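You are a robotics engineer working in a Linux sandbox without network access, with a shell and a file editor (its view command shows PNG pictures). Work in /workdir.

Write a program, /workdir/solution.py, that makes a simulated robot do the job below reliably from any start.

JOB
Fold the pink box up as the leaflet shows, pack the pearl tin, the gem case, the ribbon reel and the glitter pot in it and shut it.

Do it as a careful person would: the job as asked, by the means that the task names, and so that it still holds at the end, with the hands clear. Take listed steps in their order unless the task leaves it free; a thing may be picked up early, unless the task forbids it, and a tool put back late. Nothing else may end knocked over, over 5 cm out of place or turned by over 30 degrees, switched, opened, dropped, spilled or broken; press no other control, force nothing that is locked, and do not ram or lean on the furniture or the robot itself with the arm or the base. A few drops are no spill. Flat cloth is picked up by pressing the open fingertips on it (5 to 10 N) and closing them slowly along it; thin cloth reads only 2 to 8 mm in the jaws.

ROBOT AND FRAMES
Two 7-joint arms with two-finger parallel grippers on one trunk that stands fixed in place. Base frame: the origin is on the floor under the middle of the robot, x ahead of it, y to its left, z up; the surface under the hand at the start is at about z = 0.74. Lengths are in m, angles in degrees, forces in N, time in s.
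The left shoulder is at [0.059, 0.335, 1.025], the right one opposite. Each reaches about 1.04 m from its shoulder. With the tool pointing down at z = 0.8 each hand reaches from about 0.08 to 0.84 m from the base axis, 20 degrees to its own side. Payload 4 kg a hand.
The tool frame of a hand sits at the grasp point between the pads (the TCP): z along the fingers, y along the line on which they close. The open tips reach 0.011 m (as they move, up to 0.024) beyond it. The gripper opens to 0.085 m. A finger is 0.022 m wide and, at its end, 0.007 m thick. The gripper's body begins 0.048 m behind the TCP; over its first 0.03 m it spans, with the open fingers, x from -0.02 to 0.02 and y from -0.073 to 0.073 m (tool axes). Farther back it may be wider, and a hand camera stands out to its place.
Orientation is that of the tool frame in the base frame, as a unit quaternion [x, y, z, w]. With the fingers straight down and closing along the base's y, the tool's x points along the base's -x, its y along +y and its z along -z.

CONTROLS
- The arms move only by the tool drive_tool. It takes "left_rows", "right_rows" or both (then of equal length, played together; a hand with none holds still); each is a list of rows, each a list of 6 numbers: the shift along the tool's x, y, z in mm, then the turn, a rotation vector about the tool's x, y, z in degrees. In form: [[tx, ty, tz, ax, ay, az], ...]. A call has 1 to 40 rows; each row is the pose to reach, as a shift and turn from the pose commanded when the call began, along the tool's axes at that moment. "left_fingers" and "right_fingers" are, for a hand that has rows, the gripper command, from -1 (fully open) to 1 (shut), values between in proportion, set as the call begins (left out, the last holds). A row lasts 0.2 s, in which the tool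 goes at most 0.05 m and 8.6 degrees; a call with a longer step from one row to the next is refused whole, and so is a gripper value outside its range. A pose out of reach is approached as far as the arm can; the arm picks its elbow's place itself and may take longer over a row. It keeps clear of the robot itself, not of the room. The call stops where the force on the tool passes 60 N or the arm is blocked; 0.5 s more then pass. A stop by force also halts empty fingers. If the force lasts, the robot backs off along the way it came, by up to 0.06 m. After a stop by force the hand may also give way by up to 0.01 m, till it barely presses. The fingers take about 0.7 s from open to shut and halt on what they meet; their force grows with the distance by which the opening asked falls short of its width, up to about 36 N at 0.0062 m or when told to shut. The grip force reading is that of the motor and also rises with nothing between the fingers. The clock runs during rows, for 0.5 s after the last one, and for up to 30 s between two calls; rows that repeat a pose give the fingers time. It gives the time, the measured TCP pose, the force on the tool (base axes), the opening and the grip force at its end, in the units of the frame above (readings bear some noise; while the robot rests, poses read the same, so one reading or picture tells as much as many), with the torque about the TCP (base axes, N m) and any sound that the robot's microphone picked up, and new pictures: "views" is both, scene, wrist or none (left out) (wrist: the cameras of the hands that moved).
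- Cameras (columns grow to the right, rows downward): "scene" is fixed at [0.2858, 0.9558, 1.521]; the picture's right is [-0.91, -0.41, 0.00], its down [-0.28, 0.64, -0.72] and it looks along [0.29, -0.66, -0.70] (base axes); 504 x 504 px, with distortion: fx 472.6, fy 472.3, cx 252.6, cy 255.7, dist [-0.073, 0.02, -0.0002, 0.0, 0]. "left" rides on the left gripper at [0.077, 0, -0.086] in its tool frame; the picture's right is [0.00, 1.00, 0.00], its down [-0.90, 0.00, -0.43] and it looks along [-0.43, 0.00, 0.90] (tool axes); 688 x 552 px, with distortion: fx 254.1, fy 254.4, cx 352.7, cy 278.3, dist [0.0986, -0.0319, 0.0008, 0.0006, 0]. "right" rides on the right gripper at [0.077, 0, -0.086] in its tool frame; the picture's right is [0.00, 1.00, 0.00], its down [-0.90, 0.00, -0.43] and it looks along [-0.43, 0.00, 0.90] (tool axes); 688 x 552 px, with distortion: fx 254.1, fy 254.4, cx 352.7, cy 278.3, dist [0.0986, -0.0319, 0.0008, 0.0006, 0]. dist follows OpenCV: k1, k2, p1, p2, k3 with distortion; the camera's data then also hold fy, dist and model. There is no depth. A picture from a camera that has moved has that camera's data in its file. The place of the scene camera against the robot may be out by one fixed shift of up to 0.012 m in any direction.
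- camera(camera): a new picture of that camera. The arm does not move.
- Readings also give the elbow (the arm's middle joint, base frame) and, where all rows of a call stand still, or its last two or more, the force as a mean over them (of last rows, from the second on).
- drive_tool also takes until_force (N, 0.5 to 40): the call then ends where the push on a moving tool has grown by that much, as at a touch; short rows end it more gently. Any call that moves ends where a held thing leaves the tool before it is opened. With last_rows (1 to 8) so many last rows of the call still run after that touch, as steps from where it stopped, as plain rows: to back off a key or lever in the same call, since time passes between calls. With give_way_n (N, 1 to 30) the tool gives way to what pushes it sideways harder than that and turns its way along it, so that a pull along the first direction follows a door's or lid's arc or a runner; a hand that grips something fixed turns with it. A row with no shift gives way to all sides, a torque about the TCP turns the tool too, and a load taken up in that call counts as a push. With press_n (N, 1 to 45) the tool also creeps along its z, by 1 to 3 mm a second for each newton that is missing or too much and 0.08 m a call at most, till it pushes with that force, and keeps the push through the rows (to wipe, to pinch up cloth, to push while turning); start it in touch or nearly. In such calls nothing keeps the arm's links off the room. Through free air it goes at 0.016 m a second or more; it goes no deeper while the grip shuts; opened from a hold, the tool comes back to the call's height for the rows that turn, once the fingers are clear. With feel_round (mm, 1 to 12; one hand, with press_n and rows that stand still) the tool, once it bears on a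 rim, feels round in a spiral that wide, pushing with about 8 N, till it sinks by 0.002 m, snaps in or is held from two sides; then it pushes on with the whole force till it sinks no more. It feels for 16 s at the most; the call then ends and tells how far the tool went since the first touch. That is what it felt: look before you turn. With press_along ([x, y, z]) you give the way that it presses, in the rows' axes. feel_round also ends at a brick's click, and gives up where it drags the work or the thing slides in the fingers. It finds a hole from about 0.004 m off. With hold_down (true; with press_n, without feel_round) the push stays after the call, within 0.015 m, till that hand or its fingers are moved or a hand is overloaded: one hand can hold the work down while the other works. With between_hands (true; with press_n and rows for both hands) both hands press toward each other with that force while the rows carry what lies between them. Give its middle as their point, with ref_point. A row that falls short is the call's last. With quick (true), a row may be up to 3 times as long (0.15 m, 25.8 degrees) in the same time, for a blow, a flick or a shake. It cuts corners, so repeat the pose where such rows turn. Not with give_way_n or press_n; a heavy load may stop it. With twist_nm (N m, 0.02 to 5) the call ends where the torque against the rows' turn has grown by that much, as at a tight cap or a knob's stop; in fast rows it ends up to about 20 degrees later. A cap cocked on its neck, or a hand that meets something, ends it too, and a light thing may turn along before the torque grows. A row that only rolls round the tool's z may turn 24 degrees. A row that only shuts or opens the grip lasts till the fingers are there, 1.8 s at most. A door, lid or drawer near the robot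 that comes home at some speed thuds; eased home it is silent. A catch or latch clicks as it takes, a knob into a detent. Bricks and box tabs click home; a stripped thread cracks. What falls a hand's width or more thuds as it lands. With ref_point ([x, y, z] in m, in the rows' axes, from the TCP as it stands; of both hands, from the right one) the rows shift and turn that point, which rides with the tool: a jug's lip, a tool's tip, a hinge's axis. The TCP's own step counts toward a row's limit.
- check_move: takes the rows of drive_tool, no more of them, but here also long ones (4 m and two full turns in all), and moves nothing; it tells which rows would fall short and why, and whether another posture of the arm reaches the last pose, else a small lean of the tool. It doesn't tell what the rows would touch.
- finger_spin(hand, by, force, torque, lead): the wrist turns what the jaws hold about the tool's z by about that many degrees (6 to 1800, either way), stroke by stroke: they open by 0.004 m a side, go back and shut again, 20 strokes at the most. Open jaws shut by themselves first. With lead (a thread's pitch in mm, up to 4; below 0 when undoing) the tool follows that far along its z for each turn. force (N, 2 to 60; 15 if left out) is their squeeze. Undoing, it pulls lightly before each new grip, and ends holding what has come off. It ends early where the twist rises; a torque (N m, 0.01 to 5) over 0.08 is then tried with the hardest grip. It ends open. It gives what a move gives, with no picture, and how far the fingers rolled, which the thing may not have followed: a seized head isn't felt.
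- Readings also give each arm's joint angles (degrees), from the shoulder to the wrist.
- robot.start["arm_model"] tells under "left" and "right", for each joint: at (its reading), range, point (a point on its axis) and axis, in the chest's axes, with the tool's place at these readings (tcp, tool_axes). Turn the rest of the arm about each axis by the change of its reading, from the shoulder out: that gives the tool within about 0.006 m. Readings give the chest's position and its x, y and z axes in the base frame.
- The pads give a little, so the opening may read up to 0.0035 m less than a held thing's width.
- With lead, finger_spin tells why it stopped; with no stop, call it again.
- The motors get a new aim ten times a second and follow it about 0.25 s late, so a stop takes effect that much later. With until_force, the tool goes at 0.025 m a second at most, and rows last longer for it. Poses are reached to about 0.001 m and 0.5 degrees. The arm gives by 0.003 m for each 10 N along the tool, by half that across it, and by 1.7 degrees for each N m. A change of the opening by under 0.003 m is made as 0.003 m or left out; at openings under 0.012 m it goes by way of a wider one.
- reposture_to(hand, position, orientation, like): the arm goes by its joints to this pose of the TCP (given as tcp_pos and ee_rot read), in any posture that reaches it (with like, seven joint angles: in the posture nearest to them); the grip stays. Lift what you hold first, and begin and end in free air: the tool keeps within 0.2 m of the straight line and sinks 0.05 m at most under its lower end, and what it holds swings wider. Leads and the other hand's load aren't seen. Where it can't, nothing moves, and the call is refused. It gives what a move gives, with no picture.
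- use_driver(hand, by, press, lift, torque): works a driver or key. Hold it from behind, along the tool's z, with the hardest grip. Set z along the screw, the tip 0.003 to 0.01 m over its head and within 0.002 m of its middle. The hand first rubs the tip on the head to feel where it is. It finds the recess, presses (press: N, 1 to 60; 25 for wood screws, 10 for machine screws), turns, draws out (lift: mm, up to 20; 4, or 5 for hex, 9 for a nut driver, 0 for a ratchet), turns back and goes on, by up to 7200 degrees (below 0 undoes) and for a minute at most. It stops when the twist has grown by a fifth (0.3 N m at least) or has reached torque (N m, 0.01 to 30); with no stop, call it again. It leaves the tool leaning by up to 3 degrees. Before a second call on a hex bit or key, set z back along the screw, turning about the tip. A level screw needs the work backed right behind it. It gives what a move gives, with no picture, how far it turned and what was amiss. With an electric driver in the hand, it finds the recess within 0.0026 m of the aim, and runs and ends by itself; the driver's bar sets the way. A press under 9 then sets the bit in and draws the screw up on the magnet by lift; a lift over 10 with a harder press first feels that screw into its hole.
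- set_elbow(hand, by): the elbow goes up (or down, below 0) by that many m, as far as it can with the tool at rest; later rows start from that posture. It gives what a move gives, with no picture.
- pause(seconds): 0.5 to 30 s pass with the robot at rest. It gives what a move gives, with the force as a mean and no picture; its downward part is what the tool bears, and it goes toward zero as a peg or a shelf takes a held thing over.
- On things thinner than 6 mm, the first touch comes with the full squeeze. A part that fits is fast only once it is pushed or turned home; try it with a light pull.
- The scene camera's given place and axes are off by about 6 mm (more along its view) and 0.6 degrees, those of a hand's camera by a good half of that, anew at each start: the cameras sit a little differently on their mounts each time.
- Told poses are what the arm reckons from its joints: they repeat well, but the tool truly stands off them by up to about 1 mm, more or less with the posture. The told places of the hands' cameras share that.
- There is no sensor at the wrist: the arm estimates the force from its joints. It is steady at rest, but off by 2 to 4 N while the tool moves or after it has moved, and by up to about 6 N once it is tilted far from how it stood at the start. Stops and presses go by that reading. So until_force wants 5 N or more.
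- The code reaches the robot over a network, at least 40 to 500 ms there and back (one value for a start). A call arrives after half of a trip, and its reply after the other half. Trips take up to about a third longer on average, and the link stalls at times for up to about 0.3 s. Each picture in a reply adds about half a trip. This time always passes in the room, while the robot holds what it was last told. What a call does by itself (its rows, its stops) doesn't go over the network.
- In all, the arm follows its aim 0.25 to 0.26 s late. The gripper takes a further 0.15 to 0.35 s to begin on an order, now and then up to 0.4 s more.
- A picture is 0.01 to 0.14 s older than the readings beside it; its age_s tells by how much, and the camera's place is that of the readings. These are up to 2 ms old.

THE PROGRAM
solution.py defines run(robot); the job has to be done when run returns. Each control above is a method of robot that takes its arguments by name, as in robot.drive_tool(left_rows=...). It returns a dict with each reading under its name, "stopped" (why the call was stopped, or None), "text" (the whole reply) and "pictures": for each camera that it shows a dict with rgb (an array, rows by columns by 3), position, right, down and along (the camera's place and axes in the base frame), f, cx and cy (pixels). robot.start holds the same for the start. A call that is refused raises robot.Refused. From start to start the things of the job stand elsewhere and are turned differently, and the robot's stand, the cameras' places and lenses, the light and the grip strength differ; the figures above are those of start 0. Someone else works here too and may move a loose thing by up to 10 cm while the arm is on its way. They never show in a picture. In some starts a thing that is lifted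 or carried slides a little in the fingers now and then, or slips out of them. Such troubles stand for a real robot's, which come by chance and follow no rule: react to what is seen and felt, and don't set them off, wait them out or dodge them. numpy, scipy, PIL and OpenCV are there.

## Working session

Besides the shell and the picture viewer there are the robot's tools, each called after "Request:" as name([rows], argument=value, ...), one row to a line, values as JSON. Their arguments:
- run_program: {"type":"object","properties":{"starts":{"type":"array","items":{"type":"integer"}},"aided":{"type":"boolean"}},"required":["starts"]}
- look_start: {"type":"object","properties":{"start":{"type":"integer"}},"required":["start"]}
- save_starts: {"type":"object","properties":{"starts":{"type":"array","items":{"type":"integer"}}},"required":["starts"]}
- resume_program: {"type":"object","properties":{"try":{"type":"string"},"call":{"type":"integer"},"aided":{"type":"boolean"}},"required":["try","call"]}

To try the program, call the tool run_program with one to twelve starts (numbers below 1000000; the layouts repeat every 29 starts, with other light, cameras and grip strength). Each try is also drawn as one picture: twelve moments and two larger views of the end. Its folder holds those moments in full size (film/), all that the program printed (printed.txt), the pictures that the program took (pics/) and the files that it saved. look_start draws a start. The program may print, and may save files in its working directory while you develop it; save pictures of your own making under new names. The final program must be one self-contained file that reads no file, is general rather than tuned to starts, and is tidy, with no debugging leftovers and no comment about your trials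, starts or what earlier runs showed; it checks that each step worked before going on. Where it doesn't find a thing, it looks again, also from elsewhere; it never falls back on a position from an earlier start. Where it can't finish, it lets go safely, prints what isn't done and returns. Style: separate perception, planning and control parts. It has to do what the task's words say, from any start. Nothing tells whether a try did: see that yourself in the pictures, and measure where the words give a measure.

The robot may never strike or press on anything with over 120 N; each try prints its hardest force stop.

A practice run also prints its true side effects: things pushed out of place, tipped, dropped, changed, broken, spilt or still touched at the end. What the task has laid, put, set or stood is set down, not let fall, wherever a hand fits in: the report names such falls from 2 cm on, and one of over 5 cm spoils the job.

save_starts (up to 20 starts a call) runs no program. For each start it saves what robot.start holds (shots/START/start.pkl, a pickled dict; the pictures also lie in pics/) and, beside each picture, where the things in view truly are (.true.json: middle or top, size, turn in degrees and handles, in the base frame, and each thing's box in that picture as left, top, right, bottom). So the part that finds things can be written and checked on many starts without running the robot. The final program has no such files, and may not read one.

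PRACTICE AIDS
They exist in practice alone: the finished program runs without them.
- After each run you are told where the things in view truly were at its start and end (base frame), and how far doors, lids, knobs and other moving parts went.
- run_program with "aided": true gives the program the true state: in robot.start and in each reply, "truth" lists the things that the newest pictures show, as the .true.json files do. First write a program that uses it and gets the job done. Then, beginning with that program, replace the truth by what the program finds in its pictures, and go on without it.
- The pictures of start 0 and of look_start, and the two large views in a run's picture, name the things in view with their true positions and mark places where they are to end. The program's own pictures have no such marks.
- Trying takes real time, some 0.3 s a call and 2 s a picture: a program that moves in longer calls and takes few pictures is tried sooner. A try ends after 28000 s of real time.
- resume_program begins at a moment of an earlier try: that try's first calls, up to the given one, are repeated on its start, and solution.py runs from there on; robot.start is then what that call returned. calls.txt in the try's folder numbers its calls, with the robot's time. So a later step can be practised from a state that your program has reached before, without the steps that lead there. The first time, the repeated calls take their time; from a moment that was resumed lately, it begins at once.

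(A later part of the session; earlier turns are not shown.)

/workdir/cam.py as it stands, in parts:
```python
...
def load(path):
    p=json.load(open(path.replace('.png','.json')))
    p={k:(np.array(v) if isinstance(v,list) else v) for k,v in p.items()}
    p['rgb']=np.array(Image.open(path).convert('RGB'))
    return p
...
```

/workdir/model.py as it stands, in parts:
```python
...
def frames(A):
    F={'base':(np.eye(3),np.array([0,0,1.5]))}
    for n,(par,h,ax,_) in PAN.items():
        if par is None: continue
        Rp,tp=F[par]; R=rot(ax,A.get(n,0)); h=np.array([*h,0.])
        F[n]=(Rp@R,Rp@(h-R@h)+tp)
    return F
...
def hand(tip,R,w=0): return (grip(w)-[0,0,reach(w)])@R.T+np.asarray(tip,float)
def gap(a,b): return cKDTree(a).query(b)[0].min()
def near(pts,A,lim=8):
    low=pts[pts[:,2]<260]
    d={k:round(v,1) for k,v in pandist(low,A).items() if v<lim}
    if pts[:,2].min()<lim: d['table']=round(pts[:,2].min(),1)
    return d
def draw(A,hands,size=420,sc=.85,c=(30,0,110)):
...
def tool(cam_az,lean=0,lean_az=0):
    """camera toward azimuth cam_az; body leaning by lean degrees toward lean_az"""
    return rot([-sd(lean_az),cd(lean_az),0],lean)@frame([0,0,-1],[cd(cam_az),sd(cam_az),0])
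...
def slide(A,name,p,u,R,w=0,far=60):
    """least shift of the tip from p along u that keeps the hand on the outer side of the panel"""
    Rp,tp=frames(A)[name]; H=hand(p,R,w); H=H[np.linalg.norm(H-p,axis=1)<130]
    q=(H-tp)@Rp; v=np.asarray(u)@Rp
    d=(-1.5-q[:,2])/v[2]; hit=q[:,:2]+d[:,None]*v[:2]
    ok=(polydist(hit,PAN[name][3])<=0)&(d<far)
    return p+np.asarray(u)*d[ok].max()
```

```bash
cd /workdir && cat ops.py && cat ops2.py && cat solution.py
```

```text
from lib import *
from model import tool,reach,touch,near,hand,gap
OTHER={'left':'right','right':'left'}
def fing(w): return 1-2*w/85
class W:
    def __init__(s,robot,B=None):
        s.b=Bot(robot); s.r=robot; s.B=B or truebox(s.b); s.w={h:round(s.b.last[h+'_grip_width']*1000) for h in OTHER}
    def retrue(s):
        T={t['name']:t for t in s.b.last['truth']}
        x=T['pink box']; deg=x['yaw']+90
        ax=[np.array(T[n]['axis'])*k for n,k in(('pink box left side',1),('pink box right side',-1)) if n in T]
        if ax: deg=(deg+np.degrees(np.arctan2(ax[0][1],ax[0][0])))/2
        s.B=Box(x['centre'],deg)
    def T(s,h,xyz,R,w=None):
        R=s.B.R@R; return s.B.P(*xyz)-R[:,2]*reach(s.w[h] if w is None else w)/1000,R
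    def tip(s,h):
        p,R=s.b.pose(h); return s.B.loc(p+R[:,2]*reach(s.w[h])/1000)
    def go(s,h,pts,w=None,**kw):
        if w is not None: s.w[h]=w; kw[h[0]+'f']=fing(w)
        return s.b.go(**{h:[s.T(h,p,R) for p,R in pts]},**kw)
    def up(s,h,z=130,**kw):
        p,R=s.b.cmd[h]; q=p.copy(); q[2]=max(p[2],.74+z/1000+.024); s.b.go(**{h:(q,R)},**kw)
    def hold(s,h,xy,R,w=0,n=35,z=4.5):
        s.go(h,[((*xy,90),R),((*xy,z+3),R)],w=w)
        s.b.go(**{h:[s.b.cmd[h]]*4},press_n=n,press_along=list(s.b.cmd[h][1].T@[0,0,-1]),hold_down=True)
    def release(s,h,z=110):
        s.b.sync(h); p,R=s.b.cmd[h]
        s.b.go(**{h:(p+[0,0,.04],R)},step=.02); s.b.sync(h); s.up(h,z)
    def wait(s,t):
        while t>0: s.b.note(s.r.pause(seconds=min(t,30))); t-=30
    def st(s,tag=''): return state(s.b,tag)
    def F(s,h): return s.B.R.T@np.array(s.b.last[h+'_ft_force'])
def spin(w):
    w.b.go(left=[(np.array([.45,.3,1.0]),tool(a)) for a in(180,270,360)],right=[(np.array([.45,-.15,1.0]),tool(a)) for a in(180,90,0)],lf=1,rf=1)
    w.w={'left':0,'right':0}
def side(w,s,top=135,dwell=30):
    P='left' if s>0 else 'right'; H=OTHER[P]; N='LS' if s>0 else 'RS'
    R0=tool(0)
    w.go(P,[((0,s*160,110),R0)])
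    w.hold(H,(0,-s*35),tool(0,17,-s*90))
    w.go(P,[((0,s*148,15),R0),((0,s*146,-.6),R0)],step=.03)
    def arc(a,d=10): return (0,s*(86.5+(48.5-d)*cd(a)+5),-.6+(48.5-d*.6)*sd(a)),R0
    w.go(P,[arc(0)],step=.004); w.st('edge')
    w.go(P,[arc(a) for a in range(4,53,4)]); w.st('lift')
    w.go(P,[((0,s*150,38),R0),((0,s*150,10),tool(0,10,s*90))],step=.02); w.st('free')
    R=tool(0,20,s*90)
    path=[((0,s*130,10),R)]+[(touch({N:a},N,(0,s*122),R),R) for a in list(range(60,top,10))+[top]]
    w.go(P,path,step=.02); w.st('over')
    w.wait(dwell); w.st('dwelt')
    w.go(P,path[::-1][1:-1]+[((0,s*140,30),R),((0,s*150,110),R0)],step=.02); w.st('free')
    w.release(H)

from model import frames,slide
def angles(w):
    return {v:t['now'] for t in w.b.last['truth'] for k,v in SHORT.items() if t['name']=='pink box '+k}
def earpath(s,e,sa,R,top,r=40,z=7):
    """e=-1 front, +1 back"""
    S='LS' if s>0 else 'RS'; N=S[0]+('F' if e<0 else 'B')+'E'; out=[]
    for a in list(range(0,top,15))+[top]:
        A={S:sa,N:a}; Rp,tp=frames(A)[N]
        p=Rp@np.array([e*(68.2+r),s*92,0])+tp; p[2]=z
        n=-Rp[:,2]; nh=unit(n*[1,1,0])
        out.append(slide(A,N,p,nh,R))
    return out
def ear(w,s,e,top=165,dwell=10,sa=None):
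    P='left' if s>0 else 'right'; H=OTHER[P]
    sa=sa or angles(w)['LS' if s>0 else 'RS']
    R=tool(0,0,-s*90)
    path=earpath(s,e,sa,R,top)
    print(np.round(path[0]),np.round(path[-1]))
    st=path[0]+[0,s*8,0]
    w.go(P,[((st[0],st[1],110),R)])
    w.hold(H,(-e*35,-s*35),tool(0,17,-s*90),n=25)
    w.go(P,[(st,R)]+[(p,R) for p in path],step=.02); w.st('over')
    w.wait(dwell)
    w.go(P,[(p,R) for p in path[::-1][1:5]]+[(path[-6]+[0,0,100],R)],step=.02); w.st('free')
    w.release(H)
def shove(w,h,c,deg,at=(0,0),n=10):
    R=tool(0)
    w.hold(h,at,R,w=70,n=n,z=3)
    B2=Box(c,deg); p0,R0=w.b.cmd[h]
    D=B2.R@w.B.R.T
    w.b.go(**{h:(B2.o+D@(p0-w.B.o),D@R0)},step=.015,turn=5,press_n=n,press_along=[0,0,1])
    w.st('shoved'); w.release(h); w.retrue(); w.go(h,[(w.tip(h),R)],w=0)
def chainpt(A,r,R,w=0):
    return touch(A,'IW',(-126.2-r,0),R,w)
def corner(A,r):
    Rp,tp=frames(A)['IW']; return Rp@np.array([-126.2-r,0,-1.5])+tp
def front(w):
    P='right'; R0=tool(180)
    w.go(P,[((-192,0,15),R0),((-190,0,-.6),R0)],step=.03)
    def arc(a): 
        r=np.interp(a,[0,10,20,50,70],[92,93,94.5,94.5,93])
        return (-71.5-r*cd(a)-11,0,-.6+(r)*sd(a)),R0
    w.go(P,[((-172,0,-.6),R0)],step=.005); dx=w.tip(P)[0]+182.5; print('edge',dx,w.F(P)); w.B.o=w.B.P(dx,0,0)
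    w.go(P,[arc(0)]+[arc(a) for a in list(range(2,21,3))+list(range(25,61,5))],step=.01); w.st('lift')
    w.go(P,[((-160,0,72),R0),((-195,0,45),R0),((-190,0,20),R0)],step=.02); w.st('free')
    S=[(18,8,6),(26,16,11),(28,32,12),(30,48,12)]
    pts=[]
    for a in S:
        c=corner(dict(zip(('FW','WT','IW'),a)),45.3); pts.append(c+[-11+3,0,-14])
    print(np.round(pts))
    w.go(P,[(p,R0) for p in pts],step=.008); w.st('curl')
    for a in [(45,70,12),(70,78,12),(88,80,10)]:
        c=corner(dict(zip(('FW','WT','IW'),a)),32)+[-11+2,0,-1]
        w.go(P,[(c,R0)],step=.008); w.st(str(np.round(c)))
    for pts in ([(-32,52)],[(-21,48)],[(-21,38)],[(-29,24)],[(-41,16)],[(-52,14)],[(-58,14)]):
        w.go(P,[((x,0,z),R0) for x,z in pts],step=.008); w.st(str(pts[-1])); print(w.b.last['text'][-300:] if 'click' in w.b.last['text'] else '',end='')
        if np.linalg.norm(w.F(P))>22: break
    w.go(P,[((-30,0,30),R0),((-30,0,100),R0)],step=.02); w.st('free')
def CH(a): return dict(zip(('FW','WT','IW'),a))
def gripped(a,r=15,y=18,lam=25):
    Rp,tp=frames(CH(a))['IW']; tip=Rp@np.array([-126.2-r,y,0])+tp
    return tip,Rp@rot([0,0,1],lam)@frame([1,0,0],[0,1,0])
def rep(w,tag,P='right'):
    A=angles(w); Rp,tp=frames(A)['IW']; e=Rp@np.array([-171.5,0,-1.5])+tp; t=w.tip(P); F=w.F(P)
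    print(f"{tag} {A.get('FW',0):.1f} {A.get('WT',0):.1f} {A.get('IW',0):.1f} slip {t[2]-e[2]:.1f} x {t[0]:.1f} F {F[0]:.1f} {F[2]:.1f}")
def f1(w):
    P='right'; R0=tool(180)
    w.go(P,[((-192,0,15),R0),((-190,0,-.6),R0)],step=.03)
    def arc(a,r): return (-71.5-r*cd(a)-11,0,-.6+(r)*sd(a)),R0
    w.go(P,[((-173,0,-.6),R0)],step=.005); dx=w.tip(P)[0]+182.5; print('edge',dx,w.F(P)); w.B.o=w.B.P(dx,0,0)
    w.go(P,[arc(a,93) for a in(4,9,14,19)],step=.01); rep(w,'lift')
    w.go(P,[arc(12,94),arc(5,96),((-186,0,6),R0),((-190,0,5),R0),((-190,0,-.6),R0)],step=.01); rep(w,'free')
    w.go(P,[arc(0,93)]*2); rep(w,'in')
    for a in range(15,61,15):
        w.go(P,[arc(b,94) for b in(a-10,a-5,a)],step=.01); rep(w,'lift')
    w.go(P,[((-156,0,70),R0),((-186,0,40),R0),((-206,0,40),R0)],step=.015); rep(w,'free')
    w.go(P,[((-210,0,80),tool(90))])
def f2(w):
    P='right'
    c,R=gripped((45,0,0)); back=-R[:,2]*13
    w.go(P,[(c+back+[-40,0,10],R),(c+back+[-35,0,-6],R),(c+back+[-10,0,-6],R),(c+back,R)],w=85,step=.02); w.st('scoop')
    w.w[P]=0; w.b.go(right=[w.b.cmd[P]]*2,rf=1); w.st('grip'); print(w.b.last['right_grip_width'])
    w.go(P,[gripped(a) for a in((45,0,0),(35,10,20),(20,18,55),(6,22,97))],step=.01,turn=6); w.st('fold')
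    w.go(P,[gripped(a) for a in((25,15,65),(50,10,50))],step=.01,turn=6); w.st('back')
    c,R=gripped((50,10,50))
    w.b.go(right=[w.b.cmd[P]]*2,rf=fing(40)); w.w[P]=40
    w.go(P,[(c-R[:,2]*55,R)],step=.02); w.st('free')
def vee(t1,tau,wd):
    u=np.array([cd(tau),0,sd(tau)]); return np.array([t1[0],0,t1[1]])+u*wd/2,tool(90,tau,180)
def vee(t1,tau,wd,lam=20,y=5):
    u=np.array([cd(tau),0,sd(tau)]); d=np.array([sd(tau),0,-cd(tau)])
    return np.array([t1[0],y,t1[1]])+u*wd/2-d*11*sd(lam),rot([0,-1,0],tau)@tool(90,lam,270)
def f3(w):
    P='right'; wd=36; tau=48
    u=np.array([cd(tau),0,sd(tau)])
    path=[vee((corner(CH((a,2,60)),24)-u*wd)[[0,2]],tau,wd) for a in(20,35,50,65,78)]
    w.go(P,[vee((-170,110),20,wd),vee((-187,27),tau,wd)],w=wd,step=.03)
    w.go(P,path,step=.01); w.st('up')
    for x,z,tau in((-54,68,46),(-53,60,38),(-53,52,35),(-53,44,32),(-54,36,28),(-57,28,18),(-61,22,8),(-64,17,0)):
        w.go(P,[vee((x-wd*cd(tau),z-wd*sd(tau)),tau,wd)],step=.008,turn=6); w.st(str((x,z)))
        if np.linalg.norm(w.F(P))>25: return
    def info(t):
        w.st(t); L=w.b.last; print(L['right_grip_width'],L['right_grasp_force'],np.round(w.tip(P),1),[l for l in L['text'].split(chr(10)) if 'click' in l or 'sound' in l or 'hear' in l])
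    w.go(P,[vee((-68.2,20),0,0)]*6,w=0); info('pinch')
    for z in (14,8,2):
        w.go(P,[vee((-68.2,z),0,0)],step=.003); info(z)
    w.b.cam('right')
    w.go(P,[vee((-68.2,6),0,0)]*4,w=24); info('open')
    w.go(P,[vee((-68.2,20),0,0)]*2,w=24); info('up')
    w.go(P,[vee((-68.2,20),0,0)]*6,w=0); info('pinch')
    for z in (14,8,2):
        w.go(P,[vee((-68.2,z),0,0)],step=.003); info(z)
    w.go(P,[vee((-68.2,6),0,0)]*4+[vee((-68.2,100),0,0)],w=40); info('free')
from ops import *
AZ={'left':90,'right':-90}
def home(w):
    w.b.go(left=[(np.array([.45,.3,1.0]),tool(a)) for a in(180,270,360,450)],right=[(np.array([.45,-.15,1.0]),tool(a)) for a in(180,90,0,-90)],lf=1,rf=1)
    w.w={'left':0,'right':0}
def foldflat(w,P,hinge,az,L,top,N,r=32):
    o=np.array([cd(az),sd(az),0]); h=np.array([*hinge,0.]); R=tool(az)
    pt=lambda u,z:(h+o*(u+11)+[0,0,z],R)
    w.go(P,[pt(L+8,15),pt(L+6,-.6)],step=.03)
    def arc(a):
        d=np.interp(a,[0,20,65],[9,8,3])
        return pt(L*cd(a)-d,-.6+(L-np.interp(a,[0,20,65],[6,5,4]))*sd(a))
    w.go(P,[arc(0)],step=.005); print('edge',round((w.tip(P)-h)@o-11-L,1),np.round(w.F(P)))
    w.go(P,[arc(a) for a in range(4,41,4)],step=.01); w.st('lift')
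    over=lambda a:pt(r*cd(a)+1.5*sd(a)-3*sd(a),1.5+r*sd(a)-1.5*cd(a)+1.5*cd(a))
    A=list(range(100,top,10))+[top]
    w.go(P,[arc(a) for a in range(45,66,5)]+[pt(3,r+4)]+[over(a) for a in A[:-2]],step=.01); w.st('mid')
    w.go(P,[over(a) for a in A[-2:]],step=.005); w.st('over')
    w.go(P,[over(a) for a in A[::-1][1:]]+[pt(12,r+4),pt(18,110)],step=.03); w.st('free')
def side2(w,s,top=158):
    P='left' if s>0 else 'right'; H=OTHER[P]
    w.go(P,[((0,s*160,110),tool(s*90))])
    w.hold(H,(0,-s*25),tool(-s*90,15,-s*90))
    foldflat(w,P,(0,s*86.5),s*90,48.5,top,'LS' if s>0 else 'RS')
    w.release(H)
def ear2(w,s,e,top=150,sa=None,dwell=0):
    P='left' if s>0 else 'right'; H=OTHER[P]
    sa=sa or angles(w)['LS' if s>0 else 'RS']
    R=tool(s*90)
    path=earpath(s,e,sa,R,top)
    print(np.round(path[0]),np.round(path[-1]))
    st=path[0]+[0,s*8,0]
    w.go(P,[((st[0],st[1],110),R)])
    w.hold(H,(-e*25,-s*30),tool(-s*90,15,-s*90),n=25)
    w.go(P,[(st,R)],step=.03)
    w.go(P,[(p,R) for p in path],step=.02); w.st('over'); w.wait(dwell)
    w.go(P,[(p,R) for p in path[::-1][1:5]]+[(path[-6]+[0,0,100],R)],step=.02); w.st('free')
    w.release(H)
def info(w,t,P='right'):
    A=angles(w); L=w.b.last
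    print(t,' '.join(f"{k}={A[k]:.0f}" for k in ('FW','WT','IW','LS','RS','LFE','RFE') if k in A),'F',np.round(w.F(P)).astype(int),'tip',np.round(w.tip(P)).astype(int),round(L[P+'_grip_width']*1000,1),*[l for l in L['text'].split(chr(10)) if 'click' in l or 'sound' in l or 'hear' in l])
def f0(w):
    w.go('left',[((42,40,110),tool(0,27,45))])
    w.go('right',[((-100,-100,110),tool(0)),((-170,-50,110),tool(90)),((-195,0,90),tool(180))])
    w.hold('left',(42,12),tool(0,27,45),w=0,z=8)
def f2b(w):
    P='right'
    c,R=gripped((45,0,0)); back=-R[:,2]*13
    w.go(P,[(c+back+[-40,0,10],R),(c+back+[-35,0,-6],R),(c+back+[-10,0,-6],R),(c+back,R)],w=85,step=.02)
    w.w[P]=0; w.b.go(right=[w.b.cmd[P]]*2,rf=1); info(w,'grip')
    def g(a,comp):
        c,R=gripped(a); return c+comp*np.array([cd(a[0]),0,-sd(a[0])]),R
    for a,comp in(((45,0,0),0),((52,25,10),4),((45,55,10),4),((30,85,10),3),((15,105,10),2)):
        w.go(P,[g(a,comp)],step=.01,turn=6); info(w,a)
    w.go(P,[g(a,0) for a in((30,80,5),(42,55,0))],step=.01,turn=6); info(w,'back')
    c,R=gripped((42,55,0))
    w.b.go(right=[w.b.cmd[P]]*2,rf=fing(40)); w.w[P]=40
    w.go(P,[(c-R[:,2]*55,R)],step=.02); info(w,'free')
def f3b(w):
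    P='right'; wd=30
    def T2(p,tau,wd=wd): return vee((p[0]-wd*cd(tau),p[1]-wd*sd(tau)),tau,wd)
    w.go(P,[vee((-170,110),20,wd),T2((-135,42),48)],w=wd,step=.03)
    w.go(P,[T2(corner(CH((a,66,4)),15)[[0,2]],48) for a in(15,30,45,60,72)],step=.01); info(w,'up')
    for x,z,tau in((-62,63,45),(-56,57,40),(-54,51,35),(-53,46,30),(-53,41,25),(-55,36,15),(-58,32,5)):
        w.go(P,[T2((x,z),tau)],step=.006,turn=6); info(w,(x,z))
        if np.linalg.norm(w.F(P))>30: return
    w.go(P,[vee((-68.2,28),0,0)]*6,w=0,step=.003); info(w,'pinch')
    w.go(P,[vee((-68.2,30),0,0)]*4+[vee((-68.2,100),0,0)],w=40); info(w,'free')
def cpt(a,s,off=4):
    """point off the outer face of the front chain, s mm from the wall's foot"""
    p=np.array([-71.5,1.5]); th=0
    for ang,L in zip(a,(48.1,6.6,99)):
        th+=ang; d=np.array([-cd(th),sd(th)]); k=min(s,L); p=p+d*k; s-=k
        if s<=1e-9: break
    return p+off*np.array([-sd(th),-cd(th)])
def f3c(w):
    P='right'
    def T2(c,tau,wd): return vee((c[0]-(wd+3.15)*cd(tau),c[1]-(wd+3.15)*sd(tau)),tau,wd)
    wd=38
    w.go(P,[vee((-170,110),20,wd),T2((-135,44),48,wd)],w=wd,step=.03)
    w.go(P,[T2(cpt(a,s)+[2,0],48,wd) for a,s in(((20,56,2),72),((32,60,2),68),((45,60,2),64),((58,55,0),52),((70,52,0),45),((80,52,0),44),((86,52,0),44))],step=.01); info(w,'up')
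    w.go(P,[T2(cpt(a,s)+[2,-1],48,wd) for a,s in(((86,52,0),48),((86,52,0),52),((86,55,0),62),((86,62,2),77))],step=.008); info(w,'out')
    for a,tau,wd,dx,dz in(((87,76,4),42,38,0,-2),((88,92,8),35,38,0,-4),((89,92,25),28,34,-2,-4),((89,92,45),15,28,-4,-3),((89,92,68),0,20,-3,-1)):
        w.go(P,[T2(cpt(a,77)+[dx,dz],tau,wd)],step=.006,turn=5,w=wd); info(w,a)
        if np.linalg.norm(w.F(P))>30: return
    w.go(P,[vee((-68.2,24),0,0)]*6,w=0,step=.003); info(w,'pinch')
    w.go(P,[vee((-68.2,26),0,0)]*4+[vee((-68.2,100),0,0)],w=40); info(w,'free')
def f4(w):
    P='right'; H='left'
    w.release(H); info(w,'rel')
    R=tool(90,35,90)
    w.go(H,[((-67,60,90),R),((-67,60,66),R)])
    print('gap',gap(hand((-67,60,56),R,0),hand(w.tip(P),w.B.R.T@w.b.pose(P)[1],18)))
    w.b.go(left=[w.b.cmd[H]]*6,press_n=30,press_along=list(w.b.cmd[H][1].T@[0,0,-1]),hold_down=True); info(w,'press',H)
    for wd in(22,0,16,0):
        w.go(P,[vee((-68.2,24),0,0)]*5,w=wd); info(w,wd); print(w.tip(H),w.F(H))
    w.go(P,[vee((-68.2,26),0,0)]*4+[vee((-68.2,100),0,0)],w=40); info(w,'open')
    w.release(H); info(w,'free')
def carry(w,c,deg):
    P='right'; R=tool(-90,10,270)
    w.go(P,[((-68.2,-40,100),tool(a,10,270)) for a in(90,0,-90)],w=40)
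    w.go(P,[((-68.2,0,70),R),((-68.2,0,20),R)],step=.03)
    w.go(P,[((-68.2,0,20),R)]*3,w=0); w.B=Box(c,deg)
    w.go(P,[((-68.2,0,20),R)],step=.015)
    w.go(P,[((-68.2,0,20),R)]*3+[((-68.2,0,110),R)],w=40); w.retrue()
    w.go(P,[((0,-80,120),R)],w=0); w.st('carried')
def foldflat2(w,P,hinge,az,L,top,r=27,dwell=0):
    o=np.array([cd(az),sd(az),0]); h=np.array([*hinge,0.]); R=tool(az)
    pt=lambda u,z:(h+o*(u+11)+[0,0,z],R)
    w.go(P,[pt(L+8,15),pt(L+6,-.6)],step=.03)
    def arc(a):
        d=np.interp(a,[0,20,65],[9,8,3])
        return pt(L*cd(a)-d,-.6+(L-np.interp(a,[0,20,65],[6,5,4]))*sd(a))
    w.go(P,[arc(0)],step=.005); print('edge',round((w.tip(P)-h)@o-11-L,1),np.round(w.F(P)))
    w.go(P,[arc(a) for a in range(5,41,5)],step=.01); w.st('lift')
    over=lambda a:pt(r*cd(a)-2*sd(a),1.5+r*sd(a)+.5*cd(a))
    A=list(range(100,top,10))+[top]
    w.go(P,[arc(a) for a in range(45,66,5)]+[pt(3,r+4)]+[over(a) for a in A],step=.01); w.st('over')
    w.wait(dwell)
    w.go(P,[over(a) for a in A[::-1][1:]]+[pt(12,r+4),pt(18,110)],step=.03); w.st('free')
def wing(w,s,top=170,dwell=0):
    P='left' if s>0 else 'right'; H=OTHER[P]
    w.go(P,[((200,s*145,110),tool(s*90))])
    w.hold(H,(200,-s*25),tool(-s*90,15,-s*90))
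    foldflat2(w,P,(200,s*82),s*90,40,top,dwell=dwell)
    w.release(H)
def flap(w,top=178,dwell=20):
    w.go('left',[((250,60,120),tool(45)),((311,0,110),tool(0))])
    w.hold('right',(145,0),tool(-90,20,215))
    foldflat2(w,'left',(252.7,0),0,39.3,top,dwell=dwell)
    w.release('right')
def foldflat3(w,P,hinge,az,L,top,r=27,dwell=0):
    o=np.array([cd(az),sd(az),0]); h=np.array([*hinge,0.]); R=tool(az)
    pt=lambda u,z:(h+o*(u+11)+[0,0,z],R)
    w.go(P,[pt(L+8,15),pt(L+6,-2)],step=.03)
    def arc(a):
        d=np.interp(a,[0,20,65],[9,8,3])
        return pt(L*cd(a)-d,-1.5+(L-np.interp(a,[0,20,65],[4,4,3]))*sd(a))
    w.go(P,[pt(L-9,-2)],step=.005); print('edge',round((w.tip(P)-h)@o-11-L,1),np.round(w.F(P)))
    w.go(P,[pt(L-9,z) for z in np.arange(-1,9,1.5)]+[pt(L+5,7),pt(L+5,-2)]); w.st('one')
    w.go(P,[pt(L-2,-2),pt(L-9,-2)]+[arc(a) for a in (2,4,7,10,13,16,20,25,30,35,40)],step=.005); w.st('lift')
    over=lambda a:pt(r*cd(a)-2*sd(a),1.5+r*sd(a)+.5*cd(a))
    A=list(range(100,top,10))+[top]
    w.go(P,[arc(a) for a in range(45,66,5)]+[pt(3,r+4)]+[over(a) for a in A],step=.01); w.st('over')
    w.wait(dwell)
    w.go(P,[over(a) for a in A[::-1][1:]]+[pt(12,r+4),pt(18,110)],step=.03); w.st('free')
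def tophold(w,n=25):
    R=tool(180,12,200)
    w.go('right',[((-20,-80,130),tool(-90)),((-50,-80,130),tool(0)),((-70,-70,130),tool(90)),((-77,-45,110),R)])
    w.hold('right',(-77,-45),R,n=n,z=52)
def lidlift(w):
    P='left'; R=tool(0); L=182.7
    pt=lambda u,z:((71.5+u+11,0,z),R)
    arc=lambda a,d:pt(L*cd(a)-d,-1.5+(L-2)*sd(a))
    w.go(P,[pt(L+10,70),pt(L+8,15),pt(L+6,-2)],step=.03)
    w.go(P,[pt(L-7,-2)],step=.005); print('edge',round(w.tip(P)[0]-82.5-L,1),np.round(w.F(P)))
    w.go(P,[arc(a,7) for a in(.5,1,2,3,5,7,9)]+[pt(L+4,24),pt(L+6,-2)],step=.008); w.st('one')
    w.go(P,[pt(L-7,-2)]+[arc(a,6) for a in(.5,1,2,4,7,10,14,18,22,26,30,35,40,45,50)],step=.012); w.st('lift')
    back=lambda a,r:pt(r*cd(a)+1.5*sd(a),1.5+r*sd(a))
    w.go(P,[arc(56,3),arc(62,2),back(70,172),back(78,162),back(85,156),back(90,153)],step=.02); w.st('up')
def shut(w):
    P='left'; R=tool(0); r=104
    on=lambda a,d=0:((71.5+r*cd(90+a)+1.5*cd(a)+11-1,30,49.5+r*sd(90+a)+1.5*sd(a)-d),R)
    for a in(20,40,55,65,72,78,84,90):
        w.go(P,[on(b) for b in np.linspace(a-(20 if a<45 else 6),a,4)[1:]],step=.012); lid(w,a)
        if np.linalg.norm(w.F(P))>20: break
    w.go(P,[on(a,4)]); lid(w,'press')
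    w.b.cam('scene')
    w.go(P,[on(a,-30),on(a,-150)],step=.01); lid(w,'free'); w.release('right',200); lid(w,'free')
def lid(w,t,P='left'):
    A=angles(w); L=w.b.last
    print(t,' '.join(f"{k}={A[k]:.0f}" for k in ('BW','LID','FL','LW','RW','LBE','RBE') if k in A),'F',np.round(w.F(P)).astype(int),'tip',np.round(w.tip(P)).astype(int),*[l for l in L['text'].split(chr(10)) if 'hear' in l])
def lidlift(w):
    P='left'; R=tool(0); L=181.2
    pt=lambda u,z:((71.5+u+11,0,z),R)
    w.go(P,[pt(L+10,70),pt(L+8,15),pt(L+6,-2)],step=.03)
    w.go(P,[pt(L-6,-2)],step=.005); dx=w.tip(P)[0]-82.5-L; print('edge',round(dx,1),np.round(w.F(P))); w.B.o=w.B.P(dx,0,0)
    arc=lambda a,d,m=1.5:pt(L*cd(a)-d,-m+L*sd(a))
    w.go(P,[arc(a,np.interp(a,[0,2,6],[6,6,4])) for a in(.5,1,2,3,5,7,10,13,16,19,22)],step=.012); lid(w,'one')
    w.go(P,[arc(16,3),arc(10,2),arc(6,0),pt(L+6,14),pt(L+6,-1)],step=.012); lid(w,'free')
    w.go(P,[pt(L-5,-1)]+[arc(a,4,9) for a in(5,8,12,16,20,25,30)],step=.012); lid(w,'30')
    w.go(P,[arc(a,4,9) for a in(35,40,45)],step=.012); lid(w,'45')
    back=lambda a,r:pt(r*cd(a)+1.5*sd(a),1.5+r*sd(a))
    w.go(P,[arc(52,4,13),arc(60,4,18),back(70,160),back(78,156),back(85,153),back(90,153)],step=.02); lid(w,'up')
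def lidlift(w):
    P='left'; R0=tool(0,20,0); h=np.array([71.5,0,1.5]); g=np.array([195,82,14.])
    def at(a,pull=0):
        Q=rot([0,-1,0],a); return h+Q@(g-h+[pull,0,0]),Q@R0
    w.go(P,[(g-R0[:,2]*90,R0),(g,R0)],w=40,step=.03)
    w.go(P,[(g,R0)]*4,w=0); lid(w,'grip'); print(w.b.last['left_grip_width'])
    w.go(P,[at(a,2) for a in range(5,56,5)],step=.015); lid(w,'lift')
    w.go(P,[at(a) for a in (45,35,27)],step=.015)
    c,R=at(27); w.go(P,[(c,R)]*3+[(c-R[:,2]*70,R)],w=40,step=.03); lid(w,'free')
    R=tool(0); L=181.2
    pt=lambda u,z:((71.5+u+11,0,z),R)
    w.go(P,[pt(L-20,170),pt(L+8,130),pt(L+8,45)],w=0,step=.03)
    arc=lambda a,d,m=1.5:pt(L*cd(a)-d,-m+L*sd(a))
    w.go(P,[arc(a,2,22) for a in range(20,56,5)],step=.015); lid(w,'55')
    back=lambda a,r:pt(r*cd(a)+1.5*sd(a),1.5+r*sd(a))
    w.go(P,[arc(a,3,24) for a in range(60,86,5)]+[arc(90,0,26)],step=.015); lid(w,'up')
def rewing(w,s,top=175,dwell=15,r=27):
    P='left' if s>0 else 'right'; H=OTHER[P]; az=s*90
    o=np.array([cd(az),sd(az),0]); h=np.array([200,s*82,0.]); R=tool(az)
    pt=lambda u,z:(h+o*(u+11)+[0,0,z],R)
    w.go(P,[pt(15,110)])
    w.hold(H,(200,-s*25),tool(-s*90,15,-s*90))
    over=lambda a:pt(r*cd(a)-2*sd(a),1.5+r*sd(a)+.5*cd(a))
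    A=list(range(100,top,10))+[top]
    w.go(P,[pt(15,r+4),pt(3,r+4)]+[over(a) for a in A],step=.02); w.st('over')
    w.wait(dwell)
    w.go(P,[over(a) for a in A[::-1][1:]]+[pt(12,r+4),pt(18,110)],step=.03); w.st('free')
    w.release(H)
import sys; sys.path.insert(0,'/workdir')
from ops2 import *
def run(robot):
    w=W(robot); w.retrue()
    w.release('right'); w.go('right',[((0,-100,130),tool(90)),((60,-100,130),tool(0)),((150,-100,130),tool(-90))])
    w.go('left',[((200,110,120),tool(90))])
    rewing(w,1); w.retrue(); rewing(w,-1); w.retrue()
    w.go('left',[((200,80,130),tool(0))])
    tophold(w); lidlift(w); shut(w); w.b.cam('left'); w.b.cam('scene')
```

```bash
cd /workdir && ls runs | tail -8 && ls runs/043_start9 && cat runs/043_start9/printed.txt | tail -60 && tail -60 runs/043_start9/calls.txt
```

```text
036_start9
037_start9
038_start9
039_start9
040_start9
041_start9
042_start9
043_start9
calls.txt
film
film.png
pics
printed.txt
solution.py
## over LS=92 RS=92 IW=92 LBE=96 RBE=97 LW=172 RW=88 FL=104 ([0.395, 0.146], -8.0, 0) F [-3  4  7] [-11  -9  33]
## free LS=91 RS=92 IW=92 LBE=96 RBE=97 LW=104 RW=88 FL=104 ([0.395, 0.146], -8.0, 0) F [0 1 1] [-10  -9  33]
t=463.5 right p=[0.5867 0.0858 0.7812] err=[ -2.6  -2.1 -26.4] aerr=0.7 F=[0.1, -0.9, -0.1] w=0.0 q=[  31   57   -5   66  -10   47 -125]
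## over LS=91 RS=92 IW=92 LBE=96 RBE=97 LW=104 RW=172 FL=104 ([0.395, 0.146], -8.0, 0) F [-11   6  35] [-2 -3  4]
## free LS=91 RS=91 IW=92 LBE=96 RBE=97 LW=104 RW=104 FL=104 ([0.395, 0.146], -8.0, 0) F [-10   6  34] [0 0 0]
t=495.6 left p=[0.5964 0.1495 0.7874] err=[ -0.9   0.6 -20.6] aerr=0.3 F=[-0.3, 1.4, 0.5] w=0.0 q=[ 16  50   9  82 -28  52 -73]
grip BW=-0 LID=0 FL=104 LW=90 LBE=95 RBE=97 F [-1  2  1] tip [195  82  15]
0.0029
lift BW=46 LID=7 FL=104 LW=90 LBE=95 RBE=97 F [5 1 2] tip [135  83 114]
free LID=-0 FL=104 LW=90 LBE=95 RBE=97 F [0 0 1] tip [166  82 139]
55 LID=54 FL=104 LW=90 RW=104 RBE=97 F [1 2 4] tip [187   2 130]
up LID=73 FL=104 LW=90 RW=103 RBE=97 F [0 2 1] tip [ 82   0 155]
20 LID=31 FL=104 LW=90 LBE=95 RBE=97 F [-1  0  3] tip [ 48  30 147]
40 BW=13 LID=31 LW=90 LBE=95 RBE=97 F [-1  1  2] tip [ 16  30 130]
55 BW=13 LID=31 LW=90 LBE=95 RBE=97 F [-1  1  1] tip [ -3  30 111]
65 BW=13 LID=31 LW=90 LBE=95 RBE=97 F [0 1 2] tip [-12  30  95]
72 BW=13 LID=31 LW=90 LBE=95 RBE=97 F [0 1 2] tip [-17  30  83]
78 BW=13 LID=31 LW=90 LBE=95 RBE=97 F [-1  1  2] tip [-20  29  72]
84 BW=13 LID=31 LW=90 LBE=95 RBE=97 F [-2  1  2] tip [-22  30  62]
90 BW=13 LID=31 LW=90 LBE=95 RBE=97 F [-2  1  2] tip [-22  30  51]
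press BW=13 LID=31 LW=90 LBE=95 RBE=97 F [-1  0  2] tip [-23  30  47]
free BW=13 RW=103 LBE=95 RBE=97 F [-1  2  0] tip [-23  30 201]
free BW=13 FL=103 LW=90 LBE=95 RBE=97 F [-1  2  0] tip [-23  30 201]
164 379.2 s drive_tool
165 382.6 s drive_tool
166 398.4 s pause
167 401.1 s drive_tool
168 402.3 s drive_tool
169 403.6 s drive_tool
170 406.8 s drive_tool
171 412.6 s drive_tool
172 416.2 s drive_tool
173 417.4 s drive_tool
174 418.9 s drive_tool
175 420.1 s drive_tool
176 421.1 s drive_tool
177 426.3 s drive_tool
178 429.9 s drive_tool
179 433.3 s drive_tool
180 435.1 s drive_tool
181 437.2 s drive_tool
182 438.8 s drive_tool
183 442.4 s drive_tool
184 458.2 s pause
185 462.1 s drive_tool
186 463.5 s drive_tool
187 464.8 s drive_tool
188 466.0 s drive_tool
189 468.8 s drive_tool
190 470.4 s drive_tool
191 473.9 s drive_tool
192 489.7 s pause
193 493.6 s drive_tool
194 495.6 s drive_tool
195 496.9 s drive_tool
196 500.1 s drive_tool
197 507.3 s drive_tool
198 510.9 s drive_tool
199 512.1 s drive_tool
200 513.7 s drive_tool
201 515.8 s drive_tool
202 517.4 s drive_tool
203 520.3 s drive_tool
204 522.4 s drive_tool
205 524.4 s drive_tool
206 526.9 s drive_tool
207 530.9 s drive_tool
208 534.5 s drive_tool
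209 537.4 s drive_tool
210 540.2 s drive_tool
211 541.8 s drive_tool
212 543.3 s drive_tool
213 544.6 s drive_tool
214 546.0 s drive_tool
215 547.4 s drive_tool
216 548.8 s drive_tool
217 549.8 s drive_tool
218 550.1 s camera
219 554.2 s drive_tool
220 555.4 s drive_tool
221 557.0 s drive_tool
222 557.3 s camera
223 557.7 s camera
```

View /workdir/start0/pics/000_scene.png

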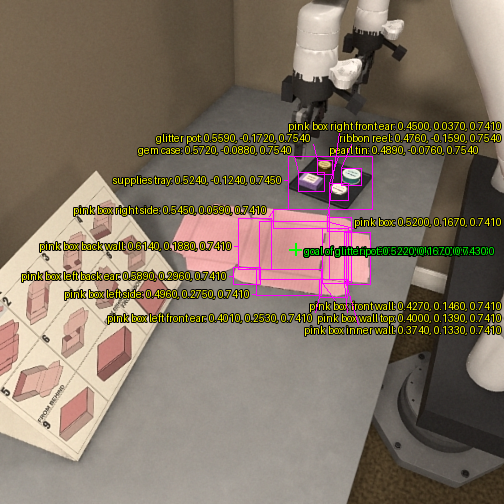

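View /workdir/runs/043_start9/film.png

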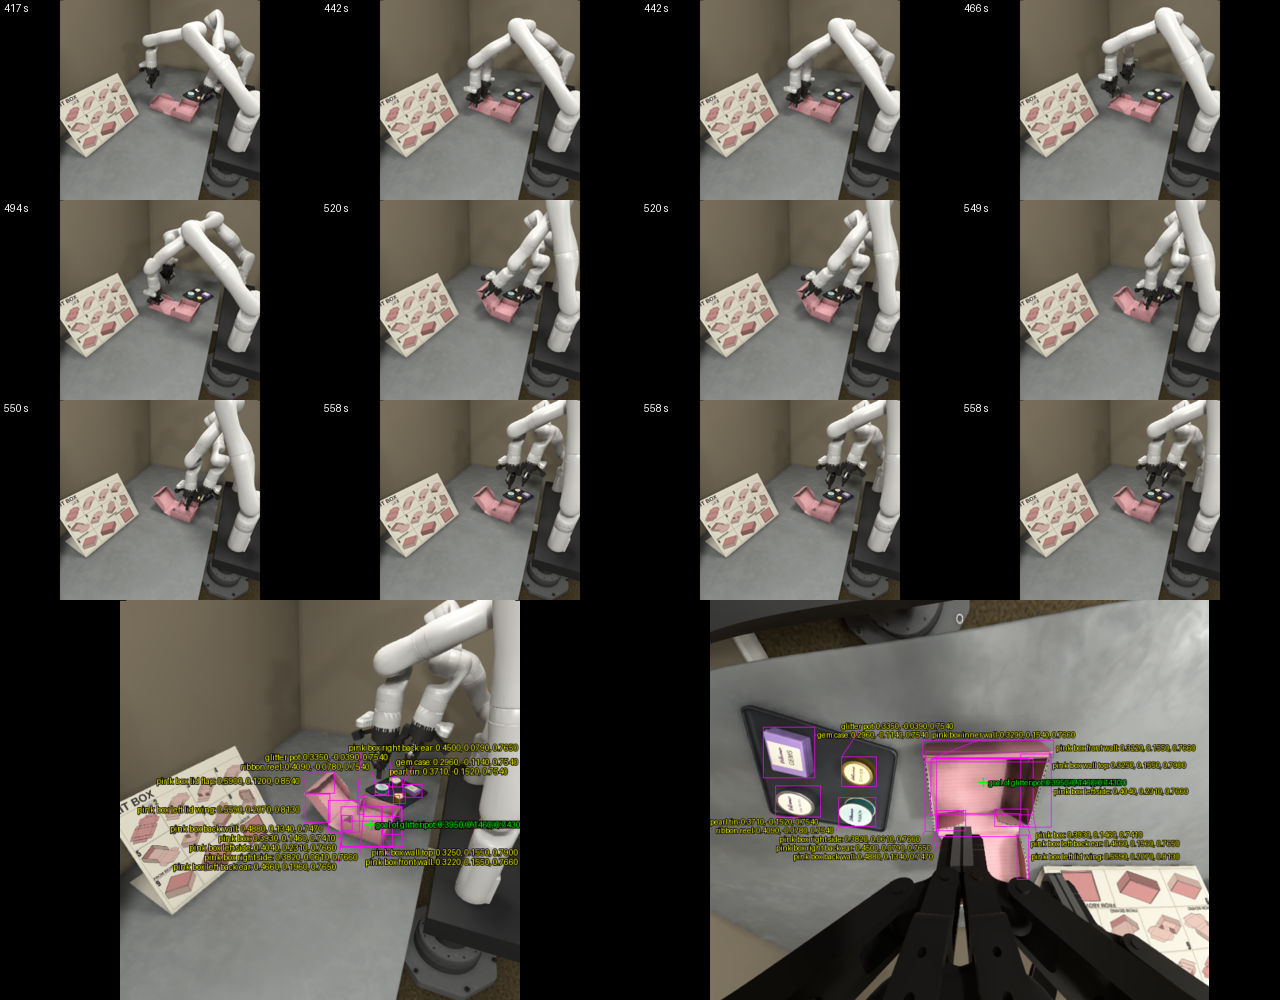

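```bash
cd /workdir && ls runs/043_start9/pics runs/042_start9/pics | head -30; cat runs/042_start9/printed.txt | tail -30; python - <<'E'
import json
d=json.load(open('shots/9/pics/000_scene.true.json')) if __import__('os').path.exists('shots/9/pics/000_scene.true.json') else None
for t in (d if isinstance(d,list) else d.get('things',d)): print(t)
E
```

```text
runs/042_start9/pics:
235_scene.json
235_scene.png
239_left.json
239_left.png
240_scene.json
240_scene.png

runs/043_start9/pics:
270_scene.json
270_scene.png
274_left.json
274_left.png
275_scene.json
275_scene.png
grip BW=-0 LID=0 FL=104 LW=90 LBE=96 RBE=97 F [-1  1  1] tip [196  83  14]
0.0031
lift BW=46 LID=7 FL=104 LW=90 LBE=96 RBE=97 F [4 5 2] tip [136  84 113]
free LID=-0 FL=104 LW=89 LBE=96 RBE=97 F [-2  1  2] tip [168  83 139]
55 LID=11 FL=104 LW=89 RW=88 RBE=97 F [0 1 0] tip [185   0 126]
up BW=83 LID=10 FL=104 LW=89 RW=88 RBE=97 F [-1  1  1] tip [ 83   1 155]
20 BW=91 LID=18 FL=104 LW=89 RW=88 LBE=95 F [0 1 2] tip [ 48  32 148]
40 BW=91 LID=38 FL=104 LW=89 RW=88 LBE=95 F [0 0 3] tip [ 16  31 131]
t=445.8 left p=[0.4085 0.1739 0.8904] err=[14.1 -0.2 16.1] aerr=2.0 F=[14.9, -0.4, 28.3] w=0.0 q=[ 21  21  -5 114   3  44 -19]
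55 LID=41 FL=104 LW=89 RW=86 LBE=100 F [15  2 28] tip [ 12  32 126]
t=446.8 left p=[0.4079 0.1741 0.889 ] err=[13.5 -0.  18.7] aerr=1.9 F=[12.1, 0.9, 35.7] w=0.0 q=[ 21  21  -5 114   3  44 -19]
press LID=41 FL=104 LW=89 RW=80 LBE=110 F [12  3 36] tip [ 11  32 125]
free BW=43 FL=103 RW=79 LBE=96 RBE=97 F [-2  1  1] tip [ -3  32 261]
free LID=18 FL=103 LW=89 RW=79 RBE=97 F [-1  1  0] tip [ -2  32 260]
{'name': 'pink box', 'centre': [0.382, 0.194, 0.741], 'size': [0.173, 0.143, 0.003], 'yaw': -94.0, 'tilt': 0, 'foot_top_z': [0.74, 0.743], 'box': [277, 269, 351, 323]}
{'name': 'pearl tin', 'centre': [0.371, -0.152, 0.754], 'size': [0.05, 0.05, 0.02], 'yaw': 153.0, 'tilt': 0, 'foot_top_z': [0.744, 0.764], 'box': [339, 223, 355, 235]}
{'name': 'pink box inside', 'top': [0.383, 0.194, 0.743], 'size': [0.146, 0.106], 'yaw': -94.0}
{'name': 'gem case', 'centre': [0.296, -0.114, 0.754], 'size': [0.056, 0.04, 0.02], 'yaw': 153.0, 'tilt': 0, 'foot_top_z': [0.744, 0.764], 'box': [356, 232, 380, 248]}
{'name': 'ribbon reel', 'centre': [0.409, -0.078, 0.754], 'size': [0.05, 0.05, 0.02], 'yaw': 153.0, 'tilt': 0, 'foot_top_z': [0.744, 0.764], 'box': [321, 231, 338, 245]}
{'name': 'glitter pot', 'centre': [0.335, -0.039, 0.754], 'size': [0.042, 0.042, 0.02], 'yaw': 153.0, 'tilt': 0, 'foot_top_z': [0.744, 0.764], 'box': [344, 243, 359, 256]}
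{'name': 'pink box back wall', 'centre': [0.477, 0.187, 0.741], 'moves': 'turns', 'axis': [-0.07, -1.0, 0.0], 'pivot': [0.453, 0.189, 0.741], 'now': -0.0, 'shut_open': [90.0, 0.0], 'box': [259, 265, 302, 306]}
{'name': 'pink box left back ear', 'centre': [0.484, 0.298, 0.741], 'handles': [[0.504, 0.287, 0.741]], 'moves': 'turns', 'axis': [-0.07, -1.0, 0.0], 'pivot': [0.457, 0.3, 0.741], 'now': 0.0, 'shut_open': [90.0, 0.0], 'box': [253, 301, 278, 317]}
{'name': 'pink box lid', 'centre': [0.567, 0.181, 0.741], 'moves': 'turns', 'axis': [-0.07, -1.0, 0.0], 'pivot': [0.501, 0.186, 0.741], 'now': 0.0, 'shut_open': [90.0, 0.0], 'box': [215, 254, 285, 300]}
{'name': 'pink box left lid wing', 'centre': [0.577, 0.281, 0.741], 'handles': [[0.589, 0.294, 0.741]], 'moves': 'turns', 'axis': [1.0, -0.07, 0.0], 'pivot': [0.573, 0.263, 0.741], 'now': 0.0, 'shut_open': [90.0, 0.0], 'box': [215, 285, 259, 303]}
{'name': 'pink box left side', 'centre': [0.389, 0.304, 0.741], 'moves': 'turns', 'axis': [1.0, -0.07, 0.0], 'pivot': [0.387, 0.28, 0.741], 'now': 0.0, 'shut_open': [90.0, 0.0], 'box': [270, 306, 331, 336]}
{'name': 'pink box right back ear', 'centre': [0.469, 0.077, 0.741], 'handles': [[0.49, 0.08, 0.741]], 'moves': 'turns', 'axis': [-0.07, -1.0, 0.0], 'pivot': [0.442, 0.078, 0.741], 'now': 0.0, 'shut_open': [90.0, 0.0], 'box': [285, 258, 308, 269]}
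{'name': 'pink box right lid wing', 'centre': [0.564, 0.081, 0.741], 'handles': [[0.574, 0.066, 0.741]], 'moves': 'turns', 'axis': [-1.0, 0.07, 0.0], 'pivot': [0.562, 0.099, 0.741], 'now': 0.0, 'shut_open': [90.0, 0.0], 'box': [247, 250, 284, 265]}
{'name': 'pink box lid flap', 'centre': [0.653, 0.175, 0.741], 'handles': [[0.666, 0.174, 0.741]], 'moves': 'turns', 'axis': [-0.07, -1.0, 0.0], 'pivot': [0.634, 0.177, 0.741], 'now': 0.0, 'shut_open': [90.0, 0.0], 'box': [207, 254, 242, 284]}
{'name': 'pink box right side', 'centre': [0.374, 0.083, 0.741], 'moves': 'turns', 'axis': [-1.0, 0.07, 0.0], 'pivot': [0.376, 0.107, 0.741], 'now': 0.0, 'shut_open': [90.0, 0.0], 'box': [303, 261, 355, 283]}
{'name': 'supplies tray', 'centre': [0.353, -0.096, 0.745], 'size': [0.18, 0.18, 0.01], 'yaw': 153.0, 'tilt': 0, 'foot_top_z': [0.74, 0.75], 'box': [309, 221, 388, 265]}
```

```bash
cd /workdir && cat arm.py && cat > tmp/a1.py <<'E'
import sys; sys.path.insert(0,'/workdir')
from model import *
A0=dict(LS=91,RS=91,LFE=90,RFE=90,LBE=96,RBE=96,FW=89,WT=88,IW=91,LW=104,RW=104,FL=104)
ims=[]
H=hand((-77,45,51),tool(180,15,150),0)
for lean in (45,55):
  R=tool(0,lean,270)
  for bw,lid in((18,5),(30,5),(50,5),(70,5),(90,5),(90,30)):
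    A=dict(A0,BW=bw,LID=lid); Rp,tp=frames(A)['LID']
    e=Rp@np.array([71.5+105,-83,0])+tp
    p=e+R[:,2]*16
    n=-Rp[:,2]
    q=slide(A,'LID',p,n,R)
    h=hand(q,R)
    print(lean,bw,lid,np.round(q),np.round((q-p)@n,1),near(h,A,12),round(gap(h,H)))
    if lean==55 and bw in(18,90) and lid==5: ims.append(draw(A,[h,H]))
cv2.imwrite('tmp/v.png',np.vstack(ims))
E
python tmp/a1.py
```

```text
import numpy as np
from lib import *
from model import tool,reach
SH={'left':np.array([.059,.335,1.025]),'right':np.array([.059,-.335,1.025])}
def chain(h,p,R,sw=0):
    S=SH[h]; Wr=p-R[:,2]*.3095; d=Wr-S; L=np.linalg.norm(d); u=d/L
    a,b=.4208,.3143
    if L>a+b: return None
    x=(a*a-b*b+L*L)/(2*L); up=unit(np.array([0,0,1.])-u*u[2]); up=rot(u,sw*(-1 if h=='left' else 1))@up
    E=S+u*x+up*np.sqrt(a*a-x*x)
    q4=np.degrees(np.arccos(unit(E-S)@unit(Wr-E))); q6=np.degrees(np.arccos(unit(Wr-E)@R[:,2]))
    return np.array([S,E,Wr,p-R[:,2]*.14]),q4,q6
def segs(c): return np.vstack([np.linspace(c[i],c[i+1],25) for i in range(3)])
def armgap(pl,pr,sw=0):
    a=chain('left',*pl,sw); b=chain('right',*pr,sw)
    if a is None or b is None: return None
    D=np.linalg.norm(segs(a[0])[:,None]-segs(b[0]),axis=2)
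    return dict(fore=round(D[:60,:60].min()*1000),all=round(D.min()*1000),ql=(round(a[1]),round(a[2])),qr=(round(b[1]),round(b[2])))
def TT(B,xyz,R,w=0):
    R=B.R@R; return B.P(*xyz)-R[:,2]*reach(w)/1000,R
if __name__=='__main__':
    B=Box((.46,.18),-5); H=TT(B,(35,0,5),tool(0,20,0),60)
    for x,y,z,l in((-45,0,60,0),(10,0,60,10),(-5,0,20,0),(-10,-40,60,0)):
        print(armgap(H,TT(B,(x,y,z),tool(180,l,180))))
    for hp,hl,ha in(((45,15),25,45),((45,15),25,60),((45,25),20,60),((45,0),25,90)):
        H=TT(B,(*hp,5),tool(0,hl,ha),0)
        print(hp,hl,ha,armgap(H,TT(B,(-20,-10,50),tool(180,0,180))),armgap(H,TT(B,(-20,-10,50),tool(180,10,270))))
45 18 5 [177. -72.  10.] 19.1 {'LID': -0.0, 'RW': 0.7, 'table': np.float64(5.9)} 253
45 30 5 [170. -72.  32.] 18.4 {'LID': -0.0, 'RW': 0.5} 246
45 50 5 [148. -72.  64.] 16.0 {'LID': 0.0, 'RW': -0.2} 228
45 70 5 [128. -72.  84.] 26.3 {'LID': 0.0, 'RW': 1.5, 'FL': 11.2} 208
45 90 5 [ 80. -72.  96.] 13.8 {'LID': -0.0, 'RW': 1.6, 'FL': 11.6} 165
45 90 30 [ 59. -72.  97.] 18.6 {'LID': 0.0, 'RW': 3.6} 147
55 18 5 [176. -70.  14.] 17.1 {'LID': 0.0, 'RW': 1.2, 'table': np.float64(9.4)} 258
55 30 5 [169. -70.  35.] 16.9 {'LID': -0.0, 'RW': 1.3} 249
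55 50 5 [148. -70.  67.] 15.2 {'LID': 0.0, 'RW': 1.4} 229
55 70 5 [116. -70.  89.] 13.5 {'LID': -0.0, 'RW': 1.5} 198
55 90 5 [ 80. -70.  98.] 13.6 {'LID': -0.0, 'RW': 1.7} 165
55 90 30 [ 58. -70.  99.] 17.8 {'LID': -0.0, 'RW': 3.7} 147
```

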